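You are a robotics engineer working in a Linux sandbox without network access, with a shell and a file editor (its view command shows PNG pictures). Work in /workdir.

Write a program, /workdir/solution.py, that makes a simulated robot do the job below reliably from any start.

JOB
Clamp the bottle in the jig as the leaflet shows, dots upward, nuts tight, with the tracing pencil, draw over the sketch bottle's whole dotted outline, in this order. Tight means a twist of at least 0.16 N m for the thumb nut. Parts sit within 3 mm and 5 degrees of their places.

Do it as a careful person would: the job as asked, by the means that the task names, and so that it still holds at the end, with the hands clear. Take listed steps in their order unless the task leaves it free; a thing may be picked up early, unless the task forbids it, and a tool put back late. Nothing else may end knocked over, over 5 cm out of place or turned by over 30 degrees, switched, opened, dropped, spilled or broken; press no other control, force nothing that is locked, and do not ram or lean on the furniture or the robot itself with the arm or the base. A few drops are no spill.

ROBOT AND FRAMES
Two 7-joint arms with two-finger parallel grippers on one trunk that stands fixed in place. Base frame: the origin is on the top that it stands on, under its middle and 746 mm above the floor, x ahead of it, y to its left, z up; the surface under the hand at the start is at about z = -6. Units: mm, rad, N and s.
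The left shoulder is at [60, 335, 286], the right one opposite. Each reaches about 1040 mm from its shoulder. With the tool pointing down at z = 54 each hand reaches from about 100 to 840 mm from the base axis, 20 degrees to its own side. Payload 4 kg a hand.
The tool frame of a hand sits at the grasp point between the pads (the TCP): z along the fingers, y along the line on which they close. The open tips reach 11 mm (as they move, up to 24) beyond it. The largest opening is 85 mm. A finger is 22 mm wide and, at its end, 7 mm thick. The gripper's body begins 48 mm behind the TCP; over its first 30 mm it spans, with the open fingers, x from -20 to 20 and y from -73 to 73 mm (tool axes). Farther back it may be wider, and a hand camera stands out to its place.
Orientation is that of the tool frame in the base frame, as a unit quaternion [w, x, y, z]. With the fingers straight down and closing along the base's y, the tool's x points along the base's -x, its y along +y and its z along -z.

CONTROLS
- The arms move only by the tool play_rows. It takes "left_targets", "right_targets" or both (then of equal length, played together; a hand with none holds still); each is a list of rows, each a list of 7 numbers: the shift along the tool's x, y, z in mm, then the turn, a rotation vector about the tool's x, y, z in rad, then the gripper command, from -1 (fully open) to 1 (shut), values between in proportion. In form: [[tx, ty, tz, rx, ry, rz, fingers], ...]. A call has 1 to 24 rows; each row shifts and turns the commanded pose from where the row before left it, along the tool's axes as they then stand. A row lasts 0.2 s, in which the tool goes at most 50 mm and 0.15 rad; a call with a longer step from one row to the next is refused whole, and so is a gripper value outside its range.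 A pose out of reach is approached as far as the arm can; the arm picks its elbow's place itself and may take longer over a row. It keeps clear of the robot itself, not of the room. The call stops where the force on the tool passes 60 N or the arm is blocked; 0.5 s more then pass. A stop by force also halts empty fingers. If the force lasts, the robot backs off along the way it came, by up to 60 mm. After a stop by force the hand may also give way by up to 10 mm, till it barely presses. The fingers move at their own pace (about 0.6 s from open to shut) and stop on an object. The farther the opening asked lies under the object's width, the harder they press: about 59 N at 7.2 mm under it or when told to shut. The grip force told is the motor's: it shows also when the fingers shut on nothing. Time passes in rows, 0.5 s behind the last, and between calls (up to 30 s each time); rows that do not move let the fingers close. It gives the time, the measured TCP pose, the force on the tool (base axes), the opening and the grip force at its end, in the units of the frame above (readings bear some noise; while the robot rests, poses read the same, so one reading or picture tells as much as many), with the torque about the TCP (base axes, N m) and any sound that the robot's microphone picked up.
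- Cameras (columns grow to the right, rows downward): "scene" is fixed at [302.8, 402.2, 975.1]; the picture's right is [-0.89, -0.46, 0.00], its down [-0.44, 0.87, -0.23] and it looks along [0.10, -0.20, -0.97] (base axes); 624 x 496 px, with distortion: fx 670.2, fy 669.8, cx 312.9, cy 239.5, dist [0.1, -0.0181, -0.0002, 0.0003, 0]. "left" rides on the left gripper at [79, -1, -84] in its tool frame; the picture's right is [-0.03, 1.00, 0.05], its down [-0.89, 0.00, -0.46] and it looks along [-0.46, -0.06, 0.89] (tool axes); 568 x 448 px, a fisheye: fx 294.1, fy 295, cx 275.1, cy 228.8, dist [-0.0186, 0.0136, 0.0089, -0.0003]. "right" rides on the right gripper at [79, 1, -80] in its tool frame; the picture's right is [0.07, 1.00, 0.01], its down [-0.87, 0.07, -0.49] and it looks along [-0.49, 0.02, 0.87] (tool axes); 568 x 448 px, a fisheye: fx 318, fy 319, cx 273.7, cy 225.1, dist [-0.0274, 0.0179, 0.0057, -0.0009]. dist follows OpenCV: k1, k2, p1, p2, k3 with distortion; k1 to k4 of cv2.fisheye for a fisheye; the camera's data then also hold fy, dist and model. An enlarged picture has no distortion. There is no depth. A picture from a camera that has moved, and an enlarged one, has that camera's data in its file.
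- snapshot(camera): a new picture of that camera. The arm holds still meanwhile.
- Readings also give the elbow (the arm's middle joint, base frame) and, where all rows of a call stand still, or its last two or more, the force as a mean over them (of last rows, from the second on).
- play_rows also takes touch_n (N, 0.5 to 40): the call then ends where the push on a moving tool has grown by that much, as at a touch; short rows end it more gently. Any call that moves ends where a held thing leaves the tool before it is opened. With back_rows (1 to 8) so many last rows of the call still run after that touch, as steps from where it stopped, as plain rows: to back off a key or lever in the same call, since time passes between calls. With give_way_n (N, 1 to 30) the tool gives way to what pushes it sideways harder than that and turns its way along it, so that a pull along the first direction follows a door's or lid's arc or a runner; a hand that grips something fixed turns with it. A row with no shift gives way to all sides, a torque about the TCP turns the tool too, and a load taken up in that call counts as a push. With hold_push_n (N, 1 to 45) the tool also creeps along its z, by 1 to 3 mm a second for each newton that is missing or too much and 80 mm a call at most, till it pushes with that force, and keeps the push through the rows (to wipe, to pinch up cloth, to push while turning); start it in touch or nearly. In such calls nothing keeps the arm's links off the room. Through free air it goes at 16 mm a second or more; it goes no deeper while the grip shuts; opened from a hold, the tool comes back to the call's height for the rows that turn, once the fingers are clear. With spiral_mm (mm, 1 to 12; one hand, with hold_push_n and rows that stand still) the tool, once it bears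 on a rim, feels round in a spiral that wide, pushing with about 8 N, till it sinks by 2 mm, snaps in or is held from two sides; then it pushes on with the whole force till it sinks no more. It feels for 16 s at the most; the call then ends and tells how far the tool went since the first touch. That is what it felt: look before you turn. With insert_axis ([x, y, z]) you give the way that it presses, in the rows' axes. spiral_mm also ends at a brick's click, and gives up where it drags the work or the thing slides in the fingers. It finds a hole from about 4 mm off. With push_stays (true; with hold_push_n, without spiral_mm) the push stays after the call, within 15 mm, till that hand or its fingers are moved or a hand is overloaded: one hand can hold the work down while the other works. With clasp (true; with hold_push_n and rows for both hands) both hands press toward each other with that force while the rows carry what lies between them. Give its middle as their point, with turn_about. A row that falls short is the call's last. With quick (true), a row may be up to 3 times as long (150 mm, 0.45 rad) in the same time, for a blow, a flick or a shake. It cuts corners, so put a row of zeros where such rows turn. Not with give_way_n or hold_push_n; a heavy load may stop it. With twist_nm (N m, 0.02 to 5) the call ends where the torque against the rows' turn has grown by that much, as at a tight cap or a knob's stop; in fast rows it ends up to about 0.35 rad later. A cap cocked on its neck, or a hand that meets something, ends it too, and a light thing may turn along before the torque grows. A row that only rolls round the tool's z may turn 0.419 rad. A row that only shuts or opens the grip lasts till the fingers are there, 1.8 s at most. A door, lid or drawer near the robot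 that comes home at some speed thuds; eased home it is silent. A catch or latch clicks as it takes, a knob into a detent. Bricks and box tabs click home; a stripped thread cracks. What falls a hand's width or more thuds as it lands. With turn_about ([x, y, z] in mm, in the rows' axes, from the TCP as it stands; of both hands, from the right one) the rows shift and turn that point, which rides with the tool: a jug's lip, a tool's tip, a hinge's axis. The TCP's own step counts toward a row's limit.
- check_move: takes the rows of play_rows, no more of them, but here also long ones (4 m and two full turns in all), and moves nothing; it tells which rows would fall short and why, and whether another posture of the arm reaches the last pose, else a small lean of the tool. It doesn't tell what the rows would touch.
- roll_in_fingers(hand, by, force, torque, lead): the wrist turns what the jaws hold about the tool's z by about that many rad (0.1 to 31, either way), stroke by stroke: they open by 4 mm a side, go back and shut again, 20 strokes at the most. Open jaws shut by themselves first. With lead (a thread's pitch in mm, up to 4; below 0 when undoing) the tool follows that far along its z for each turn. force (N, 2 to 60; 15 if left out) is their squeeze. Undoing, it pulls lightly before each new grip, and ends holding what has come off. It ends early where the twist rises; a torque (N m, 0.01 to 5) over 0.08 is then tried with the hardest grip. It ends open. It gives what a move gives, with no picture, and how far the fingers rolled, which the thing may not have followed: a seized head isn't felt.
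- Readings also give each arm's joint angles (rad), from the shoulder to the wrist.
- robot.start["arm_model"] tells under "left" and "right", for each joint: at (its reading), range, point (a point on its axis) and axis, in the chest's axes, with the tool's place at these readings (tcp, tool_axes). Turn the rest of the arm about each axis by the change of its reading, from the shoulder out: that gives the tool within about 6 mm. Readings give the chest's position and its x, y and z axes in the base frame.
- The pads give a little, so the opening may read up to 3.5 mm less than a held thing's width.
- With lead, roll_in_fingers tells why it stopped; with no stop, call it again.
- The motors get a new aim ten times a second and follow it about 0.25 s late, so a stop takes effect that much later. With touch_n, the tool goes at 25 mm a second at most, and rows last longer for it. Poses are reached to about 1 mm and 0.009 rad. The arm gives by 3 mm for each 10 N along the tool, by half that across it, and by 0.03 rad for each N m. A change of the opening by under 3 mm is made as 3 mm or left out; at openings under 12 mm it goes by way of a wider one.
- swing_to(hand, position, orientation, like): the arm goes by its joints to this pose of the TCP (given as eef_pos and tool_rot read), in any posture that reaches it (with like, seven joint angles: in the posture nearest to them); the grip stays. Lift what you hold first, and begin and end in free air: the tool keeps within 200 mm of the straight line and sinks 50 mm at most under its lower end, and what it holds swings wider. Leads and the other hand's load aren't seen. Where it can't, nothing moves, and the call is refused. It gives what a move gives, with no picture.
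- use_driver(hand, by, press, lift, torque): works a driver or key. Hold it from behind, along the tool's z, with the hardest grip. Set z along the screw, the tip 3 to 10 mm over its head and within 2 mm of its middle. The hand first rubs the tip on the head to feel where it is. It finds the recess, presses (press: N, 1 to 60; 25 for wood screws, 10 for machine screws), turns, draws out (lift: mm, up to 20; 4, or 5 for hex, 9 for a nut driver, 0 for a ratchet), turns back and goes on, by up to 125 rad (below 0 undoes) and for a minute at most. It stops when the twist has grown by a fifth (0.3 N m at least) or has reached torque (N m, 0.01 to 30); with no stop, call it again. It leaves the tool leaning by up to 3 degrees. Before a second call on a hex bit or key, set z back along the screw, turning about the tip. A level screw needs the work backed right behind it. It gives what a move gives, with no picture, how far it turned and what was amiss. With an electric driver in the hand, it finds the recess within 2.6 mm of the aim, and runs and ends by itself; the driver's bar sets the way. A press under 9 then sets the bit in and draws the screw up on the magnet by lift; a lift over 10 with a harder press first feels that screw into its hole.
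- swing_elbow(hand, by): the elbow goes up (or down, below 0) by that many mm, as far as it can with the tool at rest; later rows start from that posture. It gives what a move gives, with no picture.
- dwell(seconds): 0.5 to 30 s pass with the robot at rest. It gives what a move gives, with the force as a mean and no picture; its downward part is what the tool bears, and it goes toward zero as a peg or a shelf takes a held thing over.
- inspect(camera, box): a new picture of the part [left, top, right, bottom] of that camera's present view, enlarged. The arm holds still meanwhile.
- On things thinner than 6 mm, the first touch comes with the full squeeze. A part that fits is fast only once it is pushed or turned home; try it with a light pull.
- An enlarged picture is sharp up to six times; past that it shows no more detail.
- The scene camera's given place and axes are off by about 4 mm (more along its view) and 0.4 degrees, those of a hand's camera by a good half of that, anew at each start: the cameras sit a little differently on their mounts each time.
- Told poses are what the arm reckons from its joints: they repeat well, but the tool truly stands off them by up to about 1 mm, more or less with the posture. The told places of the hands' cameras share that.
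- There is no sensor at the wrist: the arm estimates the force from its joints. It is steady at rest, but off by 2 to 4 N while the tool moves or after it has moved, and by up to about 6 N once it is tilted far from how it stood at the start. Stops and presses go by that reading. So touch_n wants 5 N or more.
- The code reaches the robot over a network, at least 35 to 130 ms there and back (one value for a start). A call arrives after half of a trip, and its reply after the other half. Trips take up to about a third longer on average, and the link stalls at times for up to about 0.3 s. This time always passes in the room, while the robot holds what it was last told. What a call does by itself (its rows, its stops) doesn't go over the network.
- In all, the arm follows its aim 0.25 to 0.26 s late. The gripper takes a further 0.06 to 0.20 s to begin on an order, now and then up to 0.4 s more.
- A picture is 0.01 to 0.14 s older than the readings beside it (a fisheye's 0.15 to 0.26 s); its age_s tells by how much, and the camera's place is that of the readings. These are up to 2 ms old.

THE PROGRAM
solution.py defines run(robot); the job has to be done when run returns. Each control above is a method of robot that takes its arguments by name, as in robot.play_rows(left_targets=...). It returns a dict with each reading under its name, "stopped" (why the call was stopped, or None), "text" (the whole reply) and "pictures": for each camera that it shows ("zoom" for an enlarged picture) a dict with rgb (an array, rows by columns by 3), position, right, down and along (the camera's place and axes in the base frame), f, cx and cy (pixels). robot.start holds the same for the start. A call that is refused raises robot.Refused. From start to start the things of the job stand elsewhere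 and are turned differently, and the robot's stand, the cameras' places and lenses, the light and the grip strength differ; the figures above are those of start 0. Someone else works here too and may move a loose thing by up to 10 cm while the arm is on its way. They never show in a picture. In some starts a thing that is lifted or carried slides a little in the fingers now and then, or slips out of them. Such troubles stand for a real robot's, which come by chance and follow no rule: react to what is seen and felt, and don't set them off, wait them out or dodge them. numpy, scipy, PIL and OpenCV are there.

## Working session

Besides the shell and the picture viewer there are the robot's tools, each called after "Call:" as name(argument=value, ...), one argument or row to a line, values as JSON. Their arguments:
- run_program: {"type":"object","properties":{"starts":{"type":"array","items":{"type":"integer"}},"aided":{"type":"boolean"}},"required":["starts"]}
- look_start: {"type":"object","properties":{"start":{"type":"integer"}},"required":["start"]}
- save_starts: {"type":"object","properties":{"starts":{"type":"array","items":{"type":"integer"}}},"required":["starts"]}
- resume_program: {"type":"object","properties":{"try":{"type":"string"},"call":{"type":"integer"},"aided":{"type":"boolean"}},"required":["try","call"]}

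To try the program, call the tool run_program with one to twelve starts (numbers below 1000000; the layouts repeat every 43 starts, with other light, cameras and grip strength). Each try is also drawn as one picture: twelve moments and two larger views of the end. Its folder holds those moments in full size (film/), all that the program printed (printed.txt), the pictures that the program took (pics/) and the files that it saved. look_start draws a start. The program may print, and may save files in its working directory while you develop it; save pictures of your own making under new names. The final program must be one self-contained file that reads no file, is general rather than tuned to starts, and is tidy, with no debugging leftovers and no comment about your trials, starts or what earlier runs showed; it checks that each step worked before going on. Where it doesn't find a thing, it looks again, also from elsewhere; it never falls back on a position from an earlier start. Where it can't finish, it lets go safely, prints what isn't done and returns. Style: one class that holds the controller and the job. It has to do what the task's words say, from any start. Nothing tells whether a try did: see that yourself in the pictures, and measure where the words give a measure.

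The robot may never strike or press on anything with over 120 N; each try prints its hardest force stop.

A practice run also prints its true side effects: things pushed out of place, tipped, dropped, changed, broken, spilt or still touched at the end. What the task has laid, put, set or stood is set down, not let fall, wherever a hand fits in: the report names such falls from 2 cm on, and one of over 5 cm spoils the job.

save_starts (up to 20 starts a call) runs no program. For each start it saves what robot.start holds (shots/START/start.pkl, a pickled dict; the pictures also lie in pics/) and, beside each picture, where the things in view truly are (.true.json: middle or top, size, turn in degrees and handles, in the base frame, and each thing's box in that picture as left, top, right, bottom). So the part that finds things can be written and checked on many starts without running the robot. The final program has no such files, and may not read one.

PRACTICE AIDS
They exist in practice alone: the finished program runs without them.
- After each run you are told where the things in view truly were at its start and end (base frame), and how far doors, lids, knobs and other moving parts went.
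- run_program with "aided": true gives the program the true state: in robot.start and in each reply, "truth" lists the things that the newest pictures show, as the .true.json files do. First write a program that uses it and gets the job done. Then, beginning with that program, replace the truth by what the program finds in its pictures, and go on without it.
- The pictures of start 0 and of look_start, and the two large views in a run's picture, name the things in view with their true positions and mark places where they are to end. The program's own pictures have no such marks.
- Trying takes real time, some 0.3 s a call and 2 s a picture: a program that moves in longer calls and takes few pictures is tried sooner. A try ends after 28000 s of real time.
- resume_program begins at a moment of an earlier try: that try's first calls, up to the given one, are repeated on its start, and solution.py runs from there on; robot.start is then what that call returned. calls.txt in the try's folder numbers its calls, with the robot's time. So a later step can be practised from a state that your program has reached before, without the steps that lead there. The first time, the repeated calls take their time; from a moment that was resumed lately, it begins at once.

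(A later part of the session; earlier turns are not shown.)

Call:
run_program(
  starts=[3,11,13,15,22,24,25,31,33,35,38,42],
  aided=true,
)

```text
start 3: the program ran to its end; ended at 45 s after 44 calls; force stops 0; side effects: none; picture: runs/013_start3/film.png
truly, at the start (base frame, mm): jig base middle [269.0, -247.0, 41.0], turned -90.0 degrees; belly chock middle [102.0, -77.0, 6.0], turned 156.0 degrees; neck chock middle [370.0, -473.0, 11.0], turned -169.0 degrees; sketch bottle middle [164.0, -559.0, 30.0], turned -121.0 degrees; clamp bar middle [386.0, -263.0, 3.0], turned -50.0 degrees; thumb nut middle [389.0, -126.0, -2.0], turned 123.0 degrees; thumb nut middle [319.0, 101.0, -2.0], turned -146.0 degrees; tracing pencil middle [234.0, -416.0, 59.0], turned 27.0 degrees; sketching leaflet middle [578.0, -173.0, 119.0], turned -77.0 degrees; pencil block middle [234.0, -416.0, 14.0], turned -100.0 degrees; bottle rest middle [172.0, -564.0, 8.0], turned 149.0 degrees; art brush middle [562.0, -841.0, 121.0], turned -121.0 degrees; art brush middle [593.0, -825.0, 119.0], turned -44.0 degrees; art brush middle [591.0, -837.0, 120.0], turned -37.0 degrees; art brush middle [574.0, -845.0, 120.0], turned -89.0 degrees; acrylic tub middle [683.0, -684.0, 31.0], turned -78.0 degrees
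truly, at the end (base frame, mm): jig base middle [269.0, -247.0, 41.0], turned -90.0 degrees; belly chock middle [102.0, -77.0, 6.0], turned 156.0 degrees; neck chock middle [370.0, -473.0, 11.0], turned -169.0 degrees; sketch bottle middle [164.0, -559.0, 30.0], turned -121.0 degrees; clamp bar middle [386.0, -263.0, 3.0], turned -50.0 degrees; thumb nut middle [389.0, -126.0, -2.0], turned 123.0 degrees; thumb nut middle [319.0, 101.0, -2.0], turned -146.0 degrees; tracing pencil middle [234.0, -416.0, 59.0], turned 27.0 degrees; sketching leaflet middle [578.0, -173.0, 119.0], turned -77.0 degrees; pencil block middle [234.0, -416.0, 14.0], turned -100.0 degrees

start 11: the program ran to its end; ended at 51 s after 44 calls; force stops 0; side effects: pressed on workroom shelf west with the arm or base; picture: runs/013_start11/film.png
truly, at the start (base frame, mm): jig base middle [298.0, -322.0, 47.0], turned -177.0 degrees; belly chock middle [367.0, -96.0, 12.0], turned -124.0 degrees; neck chock middle [230.0, -102.0, 17.0], turned -45.0 degrees; sketch bottle middle [484.0, -491.0, 36.0], turned -10.0 degrees; clamp bar middle [616.0, -551.0, 9.0], turned -44.0 degrees; thumb nut middle [394.0, -173.0, 4.0], turned -39.0 degrees; thumb nut middle [210.0, 13.0, 4.0], turned 112.0 degrees; tracing pencil middle [531.0, -248.0, 65.0], turned -109.0 degrees; sketching leaflet middle [547.0, -54.0, 133.0], turned -42.0 degrees; bottle rest middle [485.0, -482.0, 14.0], turned -100.0 degrees; pencil block middle [531.0, -248.0, 20.0], turned -69.0 degrees
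truly, at the end (base frame, mm): jig base middle [298.0, -322.0, 47.0], turned -177.0 degrees; belly chock middle [367.0, -96.0, 12.0], turned -124.0 degrees; neck chock middle [230.0, -102.0, 17.0], turned -45.0 degrees; sketch bottle middle [484.0, -491.0, 36.0], turned -10.0 degrees; clamp bar middle [616.0, -551.0, 9.0], turned -44.0 degrees; thumb nut middle [394.0, -173.0, 4.0], turned -39.0 degrees; thumb nut middle [210.0, 13.0, 4.0], turned 112.0 degrees; tracing pencil middle [531.0, -248.0, 65.0], turned -109.0 degrees; sketching leaflet middle [547.0, -54.0, 133.0], turned -42.0 degrees; pencil block middle [531.0, -248.0, 20.0], turned -69.0 degrees

start 13: the program ran to its end; ended at 46 s after 46 calls; force stops 0; side effects: none; picture: runs/013_start13/film.png
truly, at the start (base frame, mm): jig base middle [325.0, 86.0, 46.0], turned -123.0 degrees; belly chock middle [142.0, 96.0, 11.0], turned -150.0 degrees; neck chock middle [474.0, 201.0, 16.0], turned 78.0 degrees; sketch bottle middle [119.0, -92.0, 34.0], turned -160.0 degrees; clamp bar middle [148.0, 284.0, 8.0], turned 123.0 degrees; thumb nut middle [313.0, 447.0, 3.0], turned -129.0 degrees; thumb nut middle [359.0, 299.0, 3.0], turned -35.0 degrees; tracing pencil middle [227.0, -38.0, 64.0], turned 178.0 degrees; sketching leaflet middle [521.0, -39.0, 128.0], turned -120.0 degrees; pencil block middle [227.0, -38.0, 19.0], turned -128.0 degrees; bottle rest middle [123.0, -101.0, 13.0], turned 110.0 degrees
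truly, at the end (base frame, mm): jig base middle [325.0, 86.0, 46.0], turned -123.0 degrees; belly chock middle [142.0, 96.0, 11.0], turned -150.0 degrees; neck chock middle [474.0, 201.0, 16.0], turned 78.0 degrees; sketch bottle middle [119.0, -92.0, 34.0], turned -160.0 degrees; clamp bar middle [148.0, 284.0, 8.0], turned 123.0 degrees; thumb nut middle [313.0, 447.0, 3.0], turned -129.0 degrees; thumb nut middle [359.0, 299.0, 3.0], turned -35.0 degrees; tracing pencil middle [227.0, -38.0, 64.0], turned 178.0 degrees; sketching leaflet middle [521.0, -39.0, 128.0], turned -120.0 degrees; acrylic tub middle [366.0, -428.0, 35.0], turned 164.0 degrees; art brush middle [165.0, -495.0, 114.0], turned 167.0 degrees; art brush middle [165.0, -506.0, 114.0], turned -161.0 degrees; pencil block middle [227.0, -38.0, 19.0], turned -128.0 degrees; art brush middle [189.0, -518.0, 112.0], turned -115.0 degrees; art brush middle [177.0, -518.0, 114.0], turned -113.0 degrees

start 15: the program ran to its end; ended at 43 s after 44 calls; force stops 0; side effects: none; picture: runs/013_start15/film.png
truly, at the start (base frame, mm): jig base middle [203.0, 215.0, 42.0], turned -101.0 degrees; belly chock middle [211.0, 383.0, 7.0], turned -117.0 degrees; neck chock middle [19.0, 134.0, 12.0], turned 17.0 degrees; sketch bottle middle [176.0, -55.0, 30.0], turned -99.0 degrees; clamp bar middle [235.0, 480.0, 4.0], turned 12.0 degrees; thumb nut middle [280.0, 145.0, -1.0], turned -137.0 degrees; thumb nut middle [350.0, 265.0, -1.0], turned -172.0 degrees; tracing pencil middle [346.0, 63.0, 60.0], turned -101.0 degrees; pencil block middle [346.0, 63.0, 15.0], turned -74.0 degrees; sketching leaflet middle [533.0, 230.0, 135.0], turned -91.0 degrees; bottle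 rest middle [185.0, -57.0, 9.0], turned 171.0 degrees
truly, at the end (base frame, mm): jig base middle [203.0, 215.0, 42.0], turned -101.0 degrees; belly chock middle [211.0, 383.0, 7.0], turned -117.0 degrees; neck chock middle [19.0, 134.0, 12.0], turned 17.0 degrees; sketch bottle middle [176.0, -55.0, 30.0], turned -99.0 degrees; clamp bar middle [235.0, 480.0, 4.0], turned 12.0 degrees; thumb nut middle [280.0, 145.0, -1.0], turned -137.0 degrees; thumb nut middle [350.0, 265.0, -1.0], turned -172.0 degrees; tracing pencil middle [346.0, 63.0, 60.0], turned -101.0 degrees; sketching leaflet middle [533.0, 230.0, 135.0], turned -91.0 degrees; pencil block middle [346.0, 63.0, 15.0], turned -74.0 degrees; art brush middle [538.0, -463.0, 115.0], turned -108.0 degrees; art brush middle [564.0, -441.0, 113.0], turned -31.0 degrees; art brush middle [550.0, -464.0, 115.0], turned -76.0 degrees; art brush middle [564.0, -453.0, 115.0], turned -28.0 degrees; bottle rest middle [185.0, -57.0, 9.0], turned 171.0 degrees

start 22: the program ran to its end; ended at 76 s after 46 calls; force stops 0; side effects: pressed on workroom shelf west with the arm or base; picture: runs/013_start22/film.png
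truly, at the start (base frame, mm): jig base middle [316.0, -346.0, 44.0], turned 82.0 degrees; belly chock middle [368.0, -116.0, 9.0], turned 99.0 degrees; neck chock middle [363.0, -508.0, 14.0], turned 132.0 degrees; sketch bottle middle [555.0, -528.0, 33.0], turned -55.0 degrees; clamp bar middle [301.0, -58.0, 6.0], turned 166.0 degrees; thumb nut middle [147.0, -176.0, 1.0], turned 4.0 degrees; thumb nut middle [216.0, -142.0, 1.0], turned 131.0 degrees; tracing pencil middle [510.0, -404.0, 62.0], turned 93.0 degrees; sketching leaflet middle [534.0, -38.0, 134.0], turned -45.0 degrees; pencil block middle [510.0, -404.0, 17.0], turned -50.0 degrees; bottle rest middle [563.0, -523.0, 11.0], turned -145.0 degrees
truly, at the end (base frame, mm): jig base middle [316.0, -346.0, 44.0], turned 82.0 degrees; belly chock middle [368.0, -116.0, 9.0], turned 99.0 degrees; neck chock middle [363.0, -508.0, 14.0], turned 132.0 degrees; sketch bottle middle [555.0, -528.0, 33.0], turned -55.0 degrees; clamp bar middle [301.0, -58.0, 6.0], turned 166.0 degrees; thumb nut middle [147.0, -176.0, 1.0], turned 4.0 degrees; thumb nut middle [216.0, -142.0, 1.0], turned 131.0 degrees; tracing pencil middle [510.0, -404.0, 62.0], turned 93.0 degrees; sketching leaflet middle [534.0, -38.0, 134.0], turned -45.0 degrees

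start 24: the program ran to its end; ended at 42 s after 44 calls; force stops 0; side effects: none; picture: runs/013_start24/film.png
truly, at the start (base frame, mm): jig base middle [332.0, -187.0, 44.0], turned -69.0 degrees; belly chock middle [205.0, -10.0, 9.0], turned -122.0 degrees; neck chock middle [344.0, -428.0, 14.0], turned 124.0 degrees; sketch bottle middle [570.0, -402.0, 32.0], turned -52.0 degrees; clamp bar middle [154.0, -41.0, 6.0], turned -142.0 degrees; thumb nut middle [296.0, 73.0, 1.0], turned 163.0 degrees; thumb nut middle [93.0, -232.0, 1.0], turned 160.0 degrees; tracing pencil middle [479.0, -298.0, 62.0], turned 95.0 degrees; sketching leaflet middle [586.0, -51.0, 119.0], turned -49.0 degrees; bottle rest middle [578.0, -396.0, 11.0], turned -142.0 degrees; pencil block middle [479.0, -298.0, 17.0], turned -66.0 degrees
truly, at the end (base frame, mm): jig base middle [332.0, -187.0, 44.0], turned -69.0 degrees; belly chock middle [205.0, -10.0, 9.0], turned -122.0 degrees; neck chock middle [344.0, -428.0, 14.0], turned 124.0 degrees; sketch bottle middle [570.0, -402.0, 32.0], turned -52.0 degrees; clamp bar middle [154.0, -41.0, 6.0], turned -142.0 degrees; thumb nut middle [296.0, 73.0, 1.0], turned 163.0 degrees; thumb nut middle [93.0, -232.0, 1.0], turned 160.0 degrees; tracing pencil middle [479.0, -298.0, 62.0], turned 95.0 degrees; pencil block middle [479.0, -298.0, 17.0], turned -66.0 degrees; sketching leaflet middle [586.0, -51.0, 119.0], turned -49.0 degrees

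start 25: the program ran to its end; ended at 41 s after 44 calls; force stops 0; side effects: none; picture: runs/013_start25/film.png
truly, at the start (base frame, mm): jig base middle [368.0, -219.0, 42.0], turned 36.0 degrees; belly chock middle [444.0, -396.0, 7.0], turned 143.0 degrees; neck chock middle [331.0, -26.0, 12.0], turned 89.0 degrees; sketch bottle middle [567.0, -391.0, 31.0], turned -60.0 degrees; clamp bar middle [162.0, -168.0, 4.0], turned 128.0 degrees; thumb nut middle [252.0, -79.0, -1.0], turned 77.0 degrees; thumb nut middle [84.0, -75.0, -1.0], turned 176.0 degrees; tracing pencil middle [516.0, -281.0, 60.0], turned 146.0 degrees; sketching leaflet middle [532.0, 3.0, 123.0], turned -43.0 degrees; pencil block middle [516.0, -281.0, 15.0], turned -71.0 degrees; bottle rest middle [575.0, -387.0, 9.0], turned -150.0 degrees
truly, at the end (base frame, mm): jig base middle [368.0, -219.0, 42.0], turned 36.0 degrees; belly chock middle [444.0, -396.0, 7.0], turned 143.0 degrees; neck chock middle [331.0, -26.0, 12.0], turned 89.0 degrees; sketch bottle middle [567.0, -391.0, 31.0], turned -60.0 degrees; clamp bar middle [162.0, -168.0, 4.0], turned 128.0 degrees; thumb nut middle [252.0, -79.0, -1.0], turned 77.0 degrees; thumb nut middle [84.0, -75.0, -1.0], turned 176.0 degrees; tracing pencil middle [516.0, -281.0, 60.0], turned 146.0 degrees; pencil block middle [516.0, -281.0, 15.0], turned -71.0 degrees; sketching leaflet middle [532.0, 3.0, 123.0], turned -43.0 degrees

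start 31: the program ran to its end; ended at 47 s after 46 calls; force stops 0; side effects: none; picture: runs/013_start31/film.png
truly, at the start (base frame, mm): jig base middle [172.0, 151.0, 40.0], turned -86.0 degrees; belly chock middle [266.0, 300.0, 5.0], turned -7.0 degrees; neck chock middle [336.0, 38.0, 10.0], turned -30.0 degrees; sketch bottle middle [126.0, -187.0, 29.0], turned -73.0 degrees; clamp bar middle [52.0, 159.0, 2.0], turned 146.0 degrees; thumb nut middle [286.0, 384.0, -3.0], turned 128.0 degrees; thumb nut middle [317.0, 152.0, -3.0], turned 59.0 degrees; tracing pencil middle [152.0, -48.0, 58.0], turned -12.0 degrees; sketching leaflet middle [502.0, 133.0, 115.0], turned -91.0 degrees; pencil block middle [152.0, -48.0, 13.0], turned -104.0 degrees; bottle rest middle [135.0, -184.0, 7.0], turned -163.0 degrees
truly, at the end (base frame, mm): jig base middle [172.0, 151.0, 40.0], turned -86.0 degrees; belly chock middle [266.0, 300.0, 5.0], turned -7.0 degrees; neck chock middle [336.0, 38.0, 10.0], turned -30.0 degrees; sketch bottle middle [126.0, -187.0, 29.0], turned -73.0 degrees; clamp bar middle [52.0, 159.0, 2.0], turned 146.0 degrees; thumb nut middle [286.0, 384.0, -3.0], turned 128.0 degrees; thumb nut middle [317.0, 152.0, -3.0], turned 59.0 degrees; tracing pencil middle [152.0, -48.0, 58.0], turned -12.0 degrees; sketching leaflet middle [502.0, 133.0, 115.0], turned -91.0 degrees; art brush middle [512.0, -433.0, 117.0], turned -20.0 degrees; art brush middle [490.0, -461.0, 119.0], turned -97.0 degrees; art brush middle [514.0, -447.0, 119.0], turned -17.0 degrees; art brush middle [502.0, -460.0, 119.0], turned -64.0 degrees; bottle rest middle [135.0, -184.0, 7.0], turned -163.0 degrees; sketching brush holder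 middle [493.0, -440.0, 67.0], turned -115.0 degrees; pencil block middle [152.0, -48.0, 13.0], turned -104.0 degrees

start 33: the program ran to its end; ended at 46 s after 44 calls; force stops 0; side effects: pressed on workroom shelf west with the arm or base; picture: runs/013_start33/film.png
truly, at the start (base frame, mm): jig base middle [370.0, -267.0, 45.0], turned -43.0 degrees; belly chock middle [381.0, -85.0, 10.0], turned 113.0 degrees; neck chock middle [163.0, -57.0, 15.0], turned -63.0 degrees; sketch bottle middle [502.0, -519.0, 34.0], turned -70.0 degrees; clamp bar middle [506.0, -182.0, 7.0], turned -78.0 degrees; thumb nut middle [235.0, -391.0, 2.0], turned 164.0 degrees; thumb nut middle [433.0, -110.0, 2.0], turned 145.0 degrees; tracing pencil middle [581.0, -307.0, 63.0], turned -104.0 degrees; sketching leaflet middle [572.0, 16.0, 132.0], turned -41.0 degrees; bottle rest middle [511.0, -516.0, 12.0], turned -160.0 degrees; pencil block middle [581.0, -307.0, 18.0], turned -38.0 degrees
truly, at the end (base frame, mm): jig base middle [370.0, -267.0, 45.0], turned -43.0 degrees; belly chock middle [381.0, -85.0, 10.0], turned 113.0 degrees; neck chock middle [163.0, -57.0, 15.0], turned -63.0 degrees; sketch bottle middle [502.0, -519.0, 34.0], turned -70.0 degrees; clamp bar middle [506.0, -182.0, 7.0], turned -78.0 degrees; thumb nut middle [235.0, -391.0, 2.0], turned 164.0 degrees; thumb nut middle [433.0, -110.0, 2.0], turned 145.0 degrees; tracing pencil middle [581.0, -307.0, 63.0], turned -104.0 degrees; sketching leaflet middle [572.0, 16.0, 132.0], turned -41.0 degrees

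start 35: the program ran to its end; ended at 66 s after 44 calls; force stops 0; side effects: pressed on workroom shelf west with the arm or base; picture: runs/013_start35/film.png
truly, at the start (base frame, mm): jig base middle [371.0, -178.0, 46.0], turned 90.0 degrees; belly chock middle [106.0, -50.0, 11.0], turned -38.0 degrees; neck chock middle [370.0, -448.0, 16.0], turned 47.0 degrees; sketch bottle middle [629.0, -414.0, 35.0], turned -76.0 degrees; clamp bar middle [176.0, -96.0, 8.0], turned -42.0 degrees; thumb nut middle [183.0, -230.0, 3.0], turned -14.0 degrees; thumb nut middle [253.0, -67.0, 3.0], turned -120.0 degrees; tracing pencil middle [515.0, -293.0, 64.0], turned -156.0 degrees; sketching leaflet middle [570.0, -7.0, 133.0], turned -37.0 degrees; bottle rest middle [639.0, -411.0, 13.0], turned -166.0 degrees; pencil block middle [515.0, -293.0, 19.0], turned -77.0 degrees
truly, at the end (base frame, mm): jig base middle [371.0, -178.0, 46.0], turned 90.0 degrees; belly chock middle [106.0, -50.0, 11.0], turned -38.0 degrees; neck chock middle [370.0, -448.0, 16.0], turned 47.0 degrees; sketch bottle middle [629.0, -414.0, 35.0], turned -76.0 degrees; clamp bar middle [176.0, -96.0, 8.0], turned -42.0 degrees; thumb nut middle [183.0, -230.0, 3.0], turned -14.0 degrees; thumb nut middle [253.0, -67.0, 3.0], turned -120.0 degrees; tracing pencil middle [515.0, -293.0, 64.0], turned -156.0 degrees; pencil block middle [515.0, -293.0, 19.0], turned -77.0 degrees; sketching leaflet middle [570.0, -7.0, 133.0], turned -37.0 degrees

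start 38: the program ran to its end; ended at 88 s after 44 calls; force stops 0; side effects: pressed on workroom shelf west with the arm or base; picture: runs/013_start38/film.png
truly, at the start (base frame, mm): jig base middle [444.0, -239.0, 46.0], turned 50.0 degrees; belly chock middle [280.0, -185.0, 11.0], turned -51.0 degrees; neck chock middle [220.0, -329.0, 16.0], turned -82.0 degrees; sketch bottle middle [516.0, -527.0, 35.0], turned -54.0 degrees; clamp bar middle [486.0, -405.0, 8.0], turned -89.0 degrees; thumb nut middle [106.0, -145.0, 3.0], turned 159.0 degrees; thumb nut middle [157.0, -91.0, 3.0], turned 15.0 degrees; tracing pencil middle [564.0, -337.0, 64.0], turned -87.0 degrees; sketching leaflet middle [576.0, -26.0, 128.0], turned -37.0 degrees; bottle rest middle [524.0, -522.0, 13.0], turned -144.0 degrees; pencil block middle [564.0, -337.0, 19.0], turned -41.0 degrees
truly, at the end (base frame, mm): jig base middle [444.0, -239.0, 46.0], turned 50.0 degrees; belly chock middle [280.0, -185.0, 11.0], turned -51.0 degrees; neck chock middle [220.0, -329.0, 16.0], turned -82.0 degrees; sketch bottle middle [516.0, -527.0, 35.0], turned -54.0 degrees; clamp bar middle [486.0, -405.0, 8.0], turned -89.0 degrees; thumb nut middle [106.0, -145.0, 3.0], turned 159.0 degrees; thumb nut middle [157.0, -91.0, 3.0], turned 15.0 degrees; tracing pencil middle [564.0, -337.0, 64.0], turned -87.0 degrees; sketching leaflet middle [576.0, -26.0, 128.0], turned -37.0 degrees

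start 42: the program ran to its end; ended at 45 s after 44 calls; force stops 0; side effects: none; picture: runs/013_start42/film.png
truly, at the start (base frame, mm): jig base middle [215.0, -168.0, 43.0], turned -82.0 degrees; belly chock middle [361.0, -166.0, 8.0], turned -154.0 degrees; neck chock middle [38.0, -194.0, 13.0], turned 13.0 degrees; sketch bottle middle [134.0, -451.0, 31.0], turned -109.0 degrees; clamp bar middle [245.0, 153.0, 5.0], turned 104.0 degrees; thumb nut middle [340.0, -9.0, 0.0], turned -101.0 degrees; thumb nut middle [376.0, 60.0, 0.0], turned -9.0 degrees; tracing pencil middle [292.0, -371.0, 61.0], turned 153.0 degrees; sketching leaflet middle [561.0, -150.0, 131.0], turned -78.0 degrees; pencil block middle [292.0, -371.0, 16.0], turned -111.0 degrees; acrylic tub middle [736.0, -519.0, 31.0], turned -149.0 degrees; art brush middle [622.0, -801.0, 125.0], turned -150.0 degrees; art brush middle [630.0, -811.0, 125.0], turned -118.0 degrees; acrylic tub middle [720.0, -654.0, 31.0], turned -56.0 degrees; art brush middle [658.0, -803.0, 123.0], turned -74.0 degrees; art brush middle [649.0, -812.0, 125.0], turned -70.0 degrees
truly, at the end (base frame, mm): jig base middle [215.0, -168.0, 43.0], turned -82.0 degrees; belly chock middle [361.0, -166.0, 8.0], turned -154.0 degrees; neck chock middle [38.0, -194.0, 13.0], turned 13.0 degrees; sketch bottle middle [134.0, -451.0, 31.0], turned -109.0 degrees; clamp bar middle [245.0, 153.0, 5.0], turned 104.0 degrees; thumb nut middle [340.0, -9.0, 0.0], turned -101.0 degrees; thumb nut middle [376.0, 60.0, 0.0], turned -9.0 degrees; tracing pencil middle [292.0, -371.0, 61.0], turned 153.0 degrees; sketching leaflet middle [561.0, -150.0, 131.0], turned -78.0 degrees; pencil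 block middle [292.0, -371.0, 16.0], turned -111.0 degrees
```

```bash
cd /workdir; ls; wc -l src/*.py dev/*.py; ls runs
```

```text
dev
pics
runs
shots
solution.py
src
start0
  116 src/a_geometry.py
  135 src/b_shapes.py
  120 src/c_fit.py
  119 src/e_arm.py
  118 src/f_robot.py
   71 dev/base0.py
    6 dev/exp_head.py
   28 dev/lay.py
   12 dev/mont.py
   21 dev/parfit.py
   27 dev/show.py
   27 dev/spy.py
   36 dev/vz.py
   30 dev/x_fine.py
   31 dev/x_survey.py
  897 total
004_start1
006_start0
007_start0
008_start0
009_start0
010_start1
011_start16
011_start6
012_start0
012_start12
012_start130
012_start14
012_start17
012_start19
012_start2
012_start29
012_start4
012_start5
012_start7
012_start8
013_start11
013_start13
013_start15
013_start22
013_start24
013_start25
013_start3
013_start31
013_start33
013_start35
013_start38
013_start42
```

```bash
cd /workdir; cat src/a_geometry.py src/b_shapes.py
```

```text
"""Builds the sketching jig, clamps the bottle in it and traces the bottle's dotted outline.

Lengths are in mm and angles in rad. A pose is a 4 x 4 matrix in the base frame.
"""
import itertools
from functools import lru_cache

import cv2
import numpy as np
from scipy import ndimage
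from scipy.spatial import ConvexHull, cKDTree
from scipy.spatial.transform import Rotation

HANDS = ("left", "right")
X, Y, Z = np.eye(3)


# ---------------------------------------------------------------- poses and cameras

def shift(x=0.0, y=0.0, z=0.0):
    pose = np.eye(4)
    pose[:3, 3] = x, y, z
    return pose


def turn(vector):
    pose = np.eye(4)
    pose[:3, :3] = Rotation.from_rotvec(vector).as_matrix()
    return pose


def flat_pose(x, y, z, yaw):
    return shift(x, y, z) @ turn(yaw * Z)


def inverse(pose):
    return np.linalg.inv(pose)


def carried(pose, points):
    return np.asarray(points, float) @ pose[:3, :3].T + pose[:3, 3]


def yaw_of(pose):
    return np.arctan2(pose[1, 0], pose[0, 0])


def rotation_vector(pose):
    return Rotation.from_matrix(pose[:3, :3]).as_rotvec()


def gap(a, b):
    """Distance and angle between two poses."""
    return norm(a[:3, 3] - b[:3, 3]), norm(rotation_vector(inverse(a) @ b))


def norm(v):
    return np.linalg.norm(v, axis=-1)


def unit(v):
    return v / (norm(v)[..., None] + 1e-12)


def nudged(pose, frame, twist):
    """The pose after a shift and a turn given in the axes, and about the origin, of frame."""
    return frame @ shift(*twist[:3]) @ turn(twist[3:]) @ inverse(frame) @ pose


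def told_camera_pose(picture):
    pose = shift(*picture["position"])
    axes = np.column_stack([picture["right"], picture["down"], picture["along"]])
    pose[:3, :3] = Rotation.from_matrix(axes).as_matrix()
    return pose


def project(view, points):
    """Pixels of base-frame points in a view (a picture that carries its camera's pose)."""
    p = (points - view["pose"][:3, 3]) @ view["pose"][:3, :3]
    k = view.get("dist")
    if view.get("model") == "fisheye":
        r = norm(p[..., :2]) + 1e-9
        t = np.minimum(np.arctan2(r, p[..., 2]), 1.6)
        t2 = t * t
        xy = p[..., :2] * (t * (1 + t2 * (k[0] + t2 * (k[1] + t2 * (k[2] + t2 * k[3])))) / r)[..., None]
    else:
        xy = np.clip(p[..., :2] / np.maximum(p[..., 2:], 1e-3), -20, 20)
        if k is not None:
            r2 = np.minimum((xy * xy).sum(-1, keepdims=True), 1.5)
            xy = xy * (1 + r2 * (k[0] + r2 * (k[1] + r2 * k[4])))
    return xy * [view["f"], view.get("fy", view["f"])] + [view["cx"], view["cy"]]


def in_picture(view, pixels, margin=2):
    height, width = view["rgb"].shape[:2]
    return ((pixels > margin) & (pixels < [width - 1 - margin, height - 1 - margin])).all(-1)


def sight_lines(view, pixels):
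    """Unit rays through pixels of an undistorted view."""
    xy = (np.asarray(pixels, float) - [view["cx"], view["cy"]]) / view["f"]
    return unit(np.concatenate([xy, np.ones_like(xy[..., :1])], -1)) @ view["pose"][:3, :3].T


def sample(image, pixels):
    pixels = pixels.astype(np.float32)
    return cv2.remap(image, pixels[..., 0], pixels[..., 1], cv2.INTER_LINEAR, borderMode=cv2.BORDER_REPLICATE)


def tones(view, blur):
    """The smoothed logarithm of a view's colours, in which contrast doesn't depend on the light."""
    blur = round(float(2 ** (round(2 * np.log2(max(blur, 0.7))) / 2)), 2)
    store = view.setdefault("tones", {})
    if blur not in store:
        store[blur] = np.log(cv2.GaussianBlur(view["rgb"].astype(np.float32), (0, 0), blur) + 30)
    return store[blur]


# ---------------------------------------------------------------- shapes of the kit and of the hand
# A shape has sampled edges, round surfaces whose silhouette depends on the eye, and convex solids.
# Its frame lies under its middle, with x along its length.

HOLE_OFFSET = 37.0
PLATE_TOP, PEG_TOP, STUD_TOP = 20.0, 44.0, 100.0
PEG_X, STUD_X, STOP_X = 44.0, -66.0, 83.7
NUT_HEIGHT = 14.0
PAD_LENGTH, PAD_WIDTH, PAD_THICKNESS = 37.5, 22.0, 7.0


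def hull(points):
    return np.unique(ConvexHull(np.asarray(points, float)).equations.round(5), axis=0)


def segment(a, b, spacing=1.5):
    a, b = np.asarray(a, float), np.asarray(b, float)
    count = int(np.clip(norm(b - a) / spacing, 2, 60))
    inset = min(1.5 / norm(b - a), 0.3)
    points = a + np.outer(np.linspace(inset, 1 - inset, count), b - a)
    return np.hstack([points, np.tile(unit(b - a), (count, 1))])


def circle(centre, radius, count):
    angles = np.linspace(0, 2 * np.pi, count, endpoint=False)
    out = np.outer(np.cos(angles), X) + np.outer(np.sin(angles), Y)
    return np.hstack([centre + radius * out, np.cross(Z, out)])


def prism(profile, near, far, pieces=None, spacing=1.5):
    """A polygon in x and z, drawn out along y; pieces are its convex parts."""
    edges = []
    for (x0, z0), (x1, z1) in zip(profile, profile[1:] + profile[:1]):
        edges += [segment((x0, y, z0), (x1, y, z1), spacing) for y in (near, far)]
        edges.append(segment((x0, near, z0), (x0, far, z0), spacing))
    solids = [hull([(x, y, z) for x, z in piece for y in (near, far)]) for piece in pieces or [profile]]
    return dict(edges=edges, solids=solids)


def block(x0, x1, y0, y1, z0, z1, spacing=1.5):
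    return prism([(x0, z0), (x1, z0), (x1, z1), (x0, z1)], y0, y1, spacing=spacing)


def lathe(frame, profile, spacing=1.5):
    """A round body along the z of frame; profile lists heights and radii."""
    heights, radii = np.transpose(profile)
    at = np.arange(heights[0] + spacing / 2, heights[-1], spacing)
    slope = (np.interp(at + 0.1, heights, radii) - np.interp(at - 0.1, heights, radii)) / 0.2
    rings = np.vstack([circle(h * Z, r, 12)[:, :3] for h, r in profile])
    return dict(rounds=[(frame, at, np.interp(at, heights, radii), slope)], solids=[hull(carried(frame, rings))])


def rims(*circles):
    return dict(edges=[circle(*c) for c in circles])


def assemble(*pieces, radius=50.0, vague=0.25):
    """One shape of several pieces; vague is how closely, in mm, real edges follow it."""
    shape = {key: [item for piece in pieces for item in piece.get(key, [])] for key in ("edges", "rounds", "solids")}
    return dict(shape, edges=np.vstack([np.zeros((0, 6)), *shape["edges"]]), radius=radius, vague=vague)


def notched_block(width, height, mouth, depth, bore, notch_up):
    """A chock or the clamp bar: a block with a V notch and a hole at each end."""
    floor, level = mouth - depth, height - depth
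    half = [(46, 0), (46, height), (mouth, height), (floor, level)]
    profile = half + [(-x, z) for x, z in reversed(half)]
    pieces = [[(-46, 0), (46, 0), (46, level), (-46, level)], half + [(floor, 0)],
              [(-x, z) for x, z in half + [(floor, 0)]]]
    if not notch_up:
        profile, *pieces = [[(x, height - z) for x, z in p] for p in (profile, *pieces)]
    holes = rims(*[((x, 0, height), bore / 2, 30) for x in (-HOLE_OFFSET, HOLE_OFFSET)])
    return dict(assemble(prism(profile, -width / 2, width / 2, pieces), holes), width=width, height=height)


def jig_shape(stop_top=56.0, stop_half=20.0, stop_end=95.5, peg=4.0):
    pieces = [block(-115, 115, -60, 60, 4, PLATE_TOP, 4), block(STOP_X, stop_end, -stop_half, stop_half, PLATE_TOP, stop_top)]
    for y in (-HOLE_OFFSET, HOLE_OFFSET):
        pieces += [lathe(shift(PEG_X, y), [(PLATE_TOP, peg), (PEG_TOP - 2.5, peg), (PEG_TOP, peg - 1.2)], 1.0),
                   lathe(shift(STUD_X, y), [(PLATE_TOP, 3), (STUD_TOP - 2, 3), (STUD_TOP, 2)], 2.5),
                   rims(((PEG_X, y, PLATE_TOP), peg, 20), ((PEG_X, y, PEG_TOP), peg - 1.2, 12),
                        ((STUD_X, y, STUD_TOP), 2, 12))]
    return assemble(*pieces, radius=130.0)


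def tip_reach(opening):
    """How far the finger tips reach beyond the TCP."""
    return np.sqrt(57.15 ** 2 - (opening / 2 - 5.2) ** 2) - 32.7


@lru_cache(maxsize=None)
def hand_solids(opening):
    """Convex parts of the hand in the tool frame: pads, fingers, links and palm, then what lies behind the lens."""
    tip, pad = tip_reach(opening), opening / 2

    def part(x0, x1, section):
        return hull([(x, y, z) for x in (x0, x1) for y, z in section])

    def pair(half, section):
        return [part(-half, half, [(side * y, z) for y, z in section]) for side in (-1, 1)]

    def box(y0, y1, z0, z1):
        return list(itertools.product((y0, y1), (z0, z1)))

    return (pair(PAD_WIDTH / 2, box(pad, pad + PAD_THICKNESS, tip - PAD_LENGTH, tip))
            + pair(8, box(pad + PAD_THICKNESS, pad + 14.5, tip - 42, tip - 6))
            + pair(20, [(pad + 1, tip - 40), (pad + 8, tip - 37.5), (pad + 30, tip - 45), (pad + 34, tip - 53),
                        (70, tip - 92), (68, tip - 106), (35, -100), (6, -82)])
            + [part(-20, 20, [(-22, -48), (22, -48), (-43, -80), (43, -80)]),
               part(-38, 38, box(-43, 43, -160, -78)), part(-62, 0, box(-21, 21, -128, -86)),
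               part(40, 102, box(-17, 17, -125, -76)), part(0, 82, box(-46, 46, -180, -136)),
               part(-44, 44, box(-44, 44, -350, -160))])


def pads_shape(opening, thickness=PAD_THICKNESS, length=PAD_LENGTH, front=PAD_WIDTH / 2, tip=-1.5, inner=1.7):
    """The faces of both pads that the hand's camera looks at."""
    low, edges = tip_reach(opening) + tip, []
    for side in (-1, 1):
        y0, y1 = side * (opening / 2 + inner), side * (opening / 2 + thickness)
        edges += [segment((front, y, low - length), (front, y, low - 6), 1.0) for y in (y0, y1)]
        edges += [segment((front, y0, z), (front, y1, z), 0.4) for z in (low - length, low)]
    return assemble(dict(edges=edges), vague=0.15)


SHAPES = {
    "jig base": jig_shape(),
    "belly chock": notched_block(24, 30, 26.8, 21.7, 8.7, True),
    "neck chock": notched_block(22, 40, 21.5, 18, 6.8, True),
    "clamp bar": notched_block(22, 24, 21.5, 17, 7.0, False),
    "thumb nut": dict(assemble(lathe(np.eye(4), [(4, 11.8), (NUT_HEIGHT, 11.8)]),
                               rims((NUT_HEIGHT * Z, 11.6, 70), (4 * Z, 11.7, 50), (NUT_HEIGHT * Z, 3.8, 40)),
                               radius=12.0), width=24, height=NUT_HEIGHT),
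}
```

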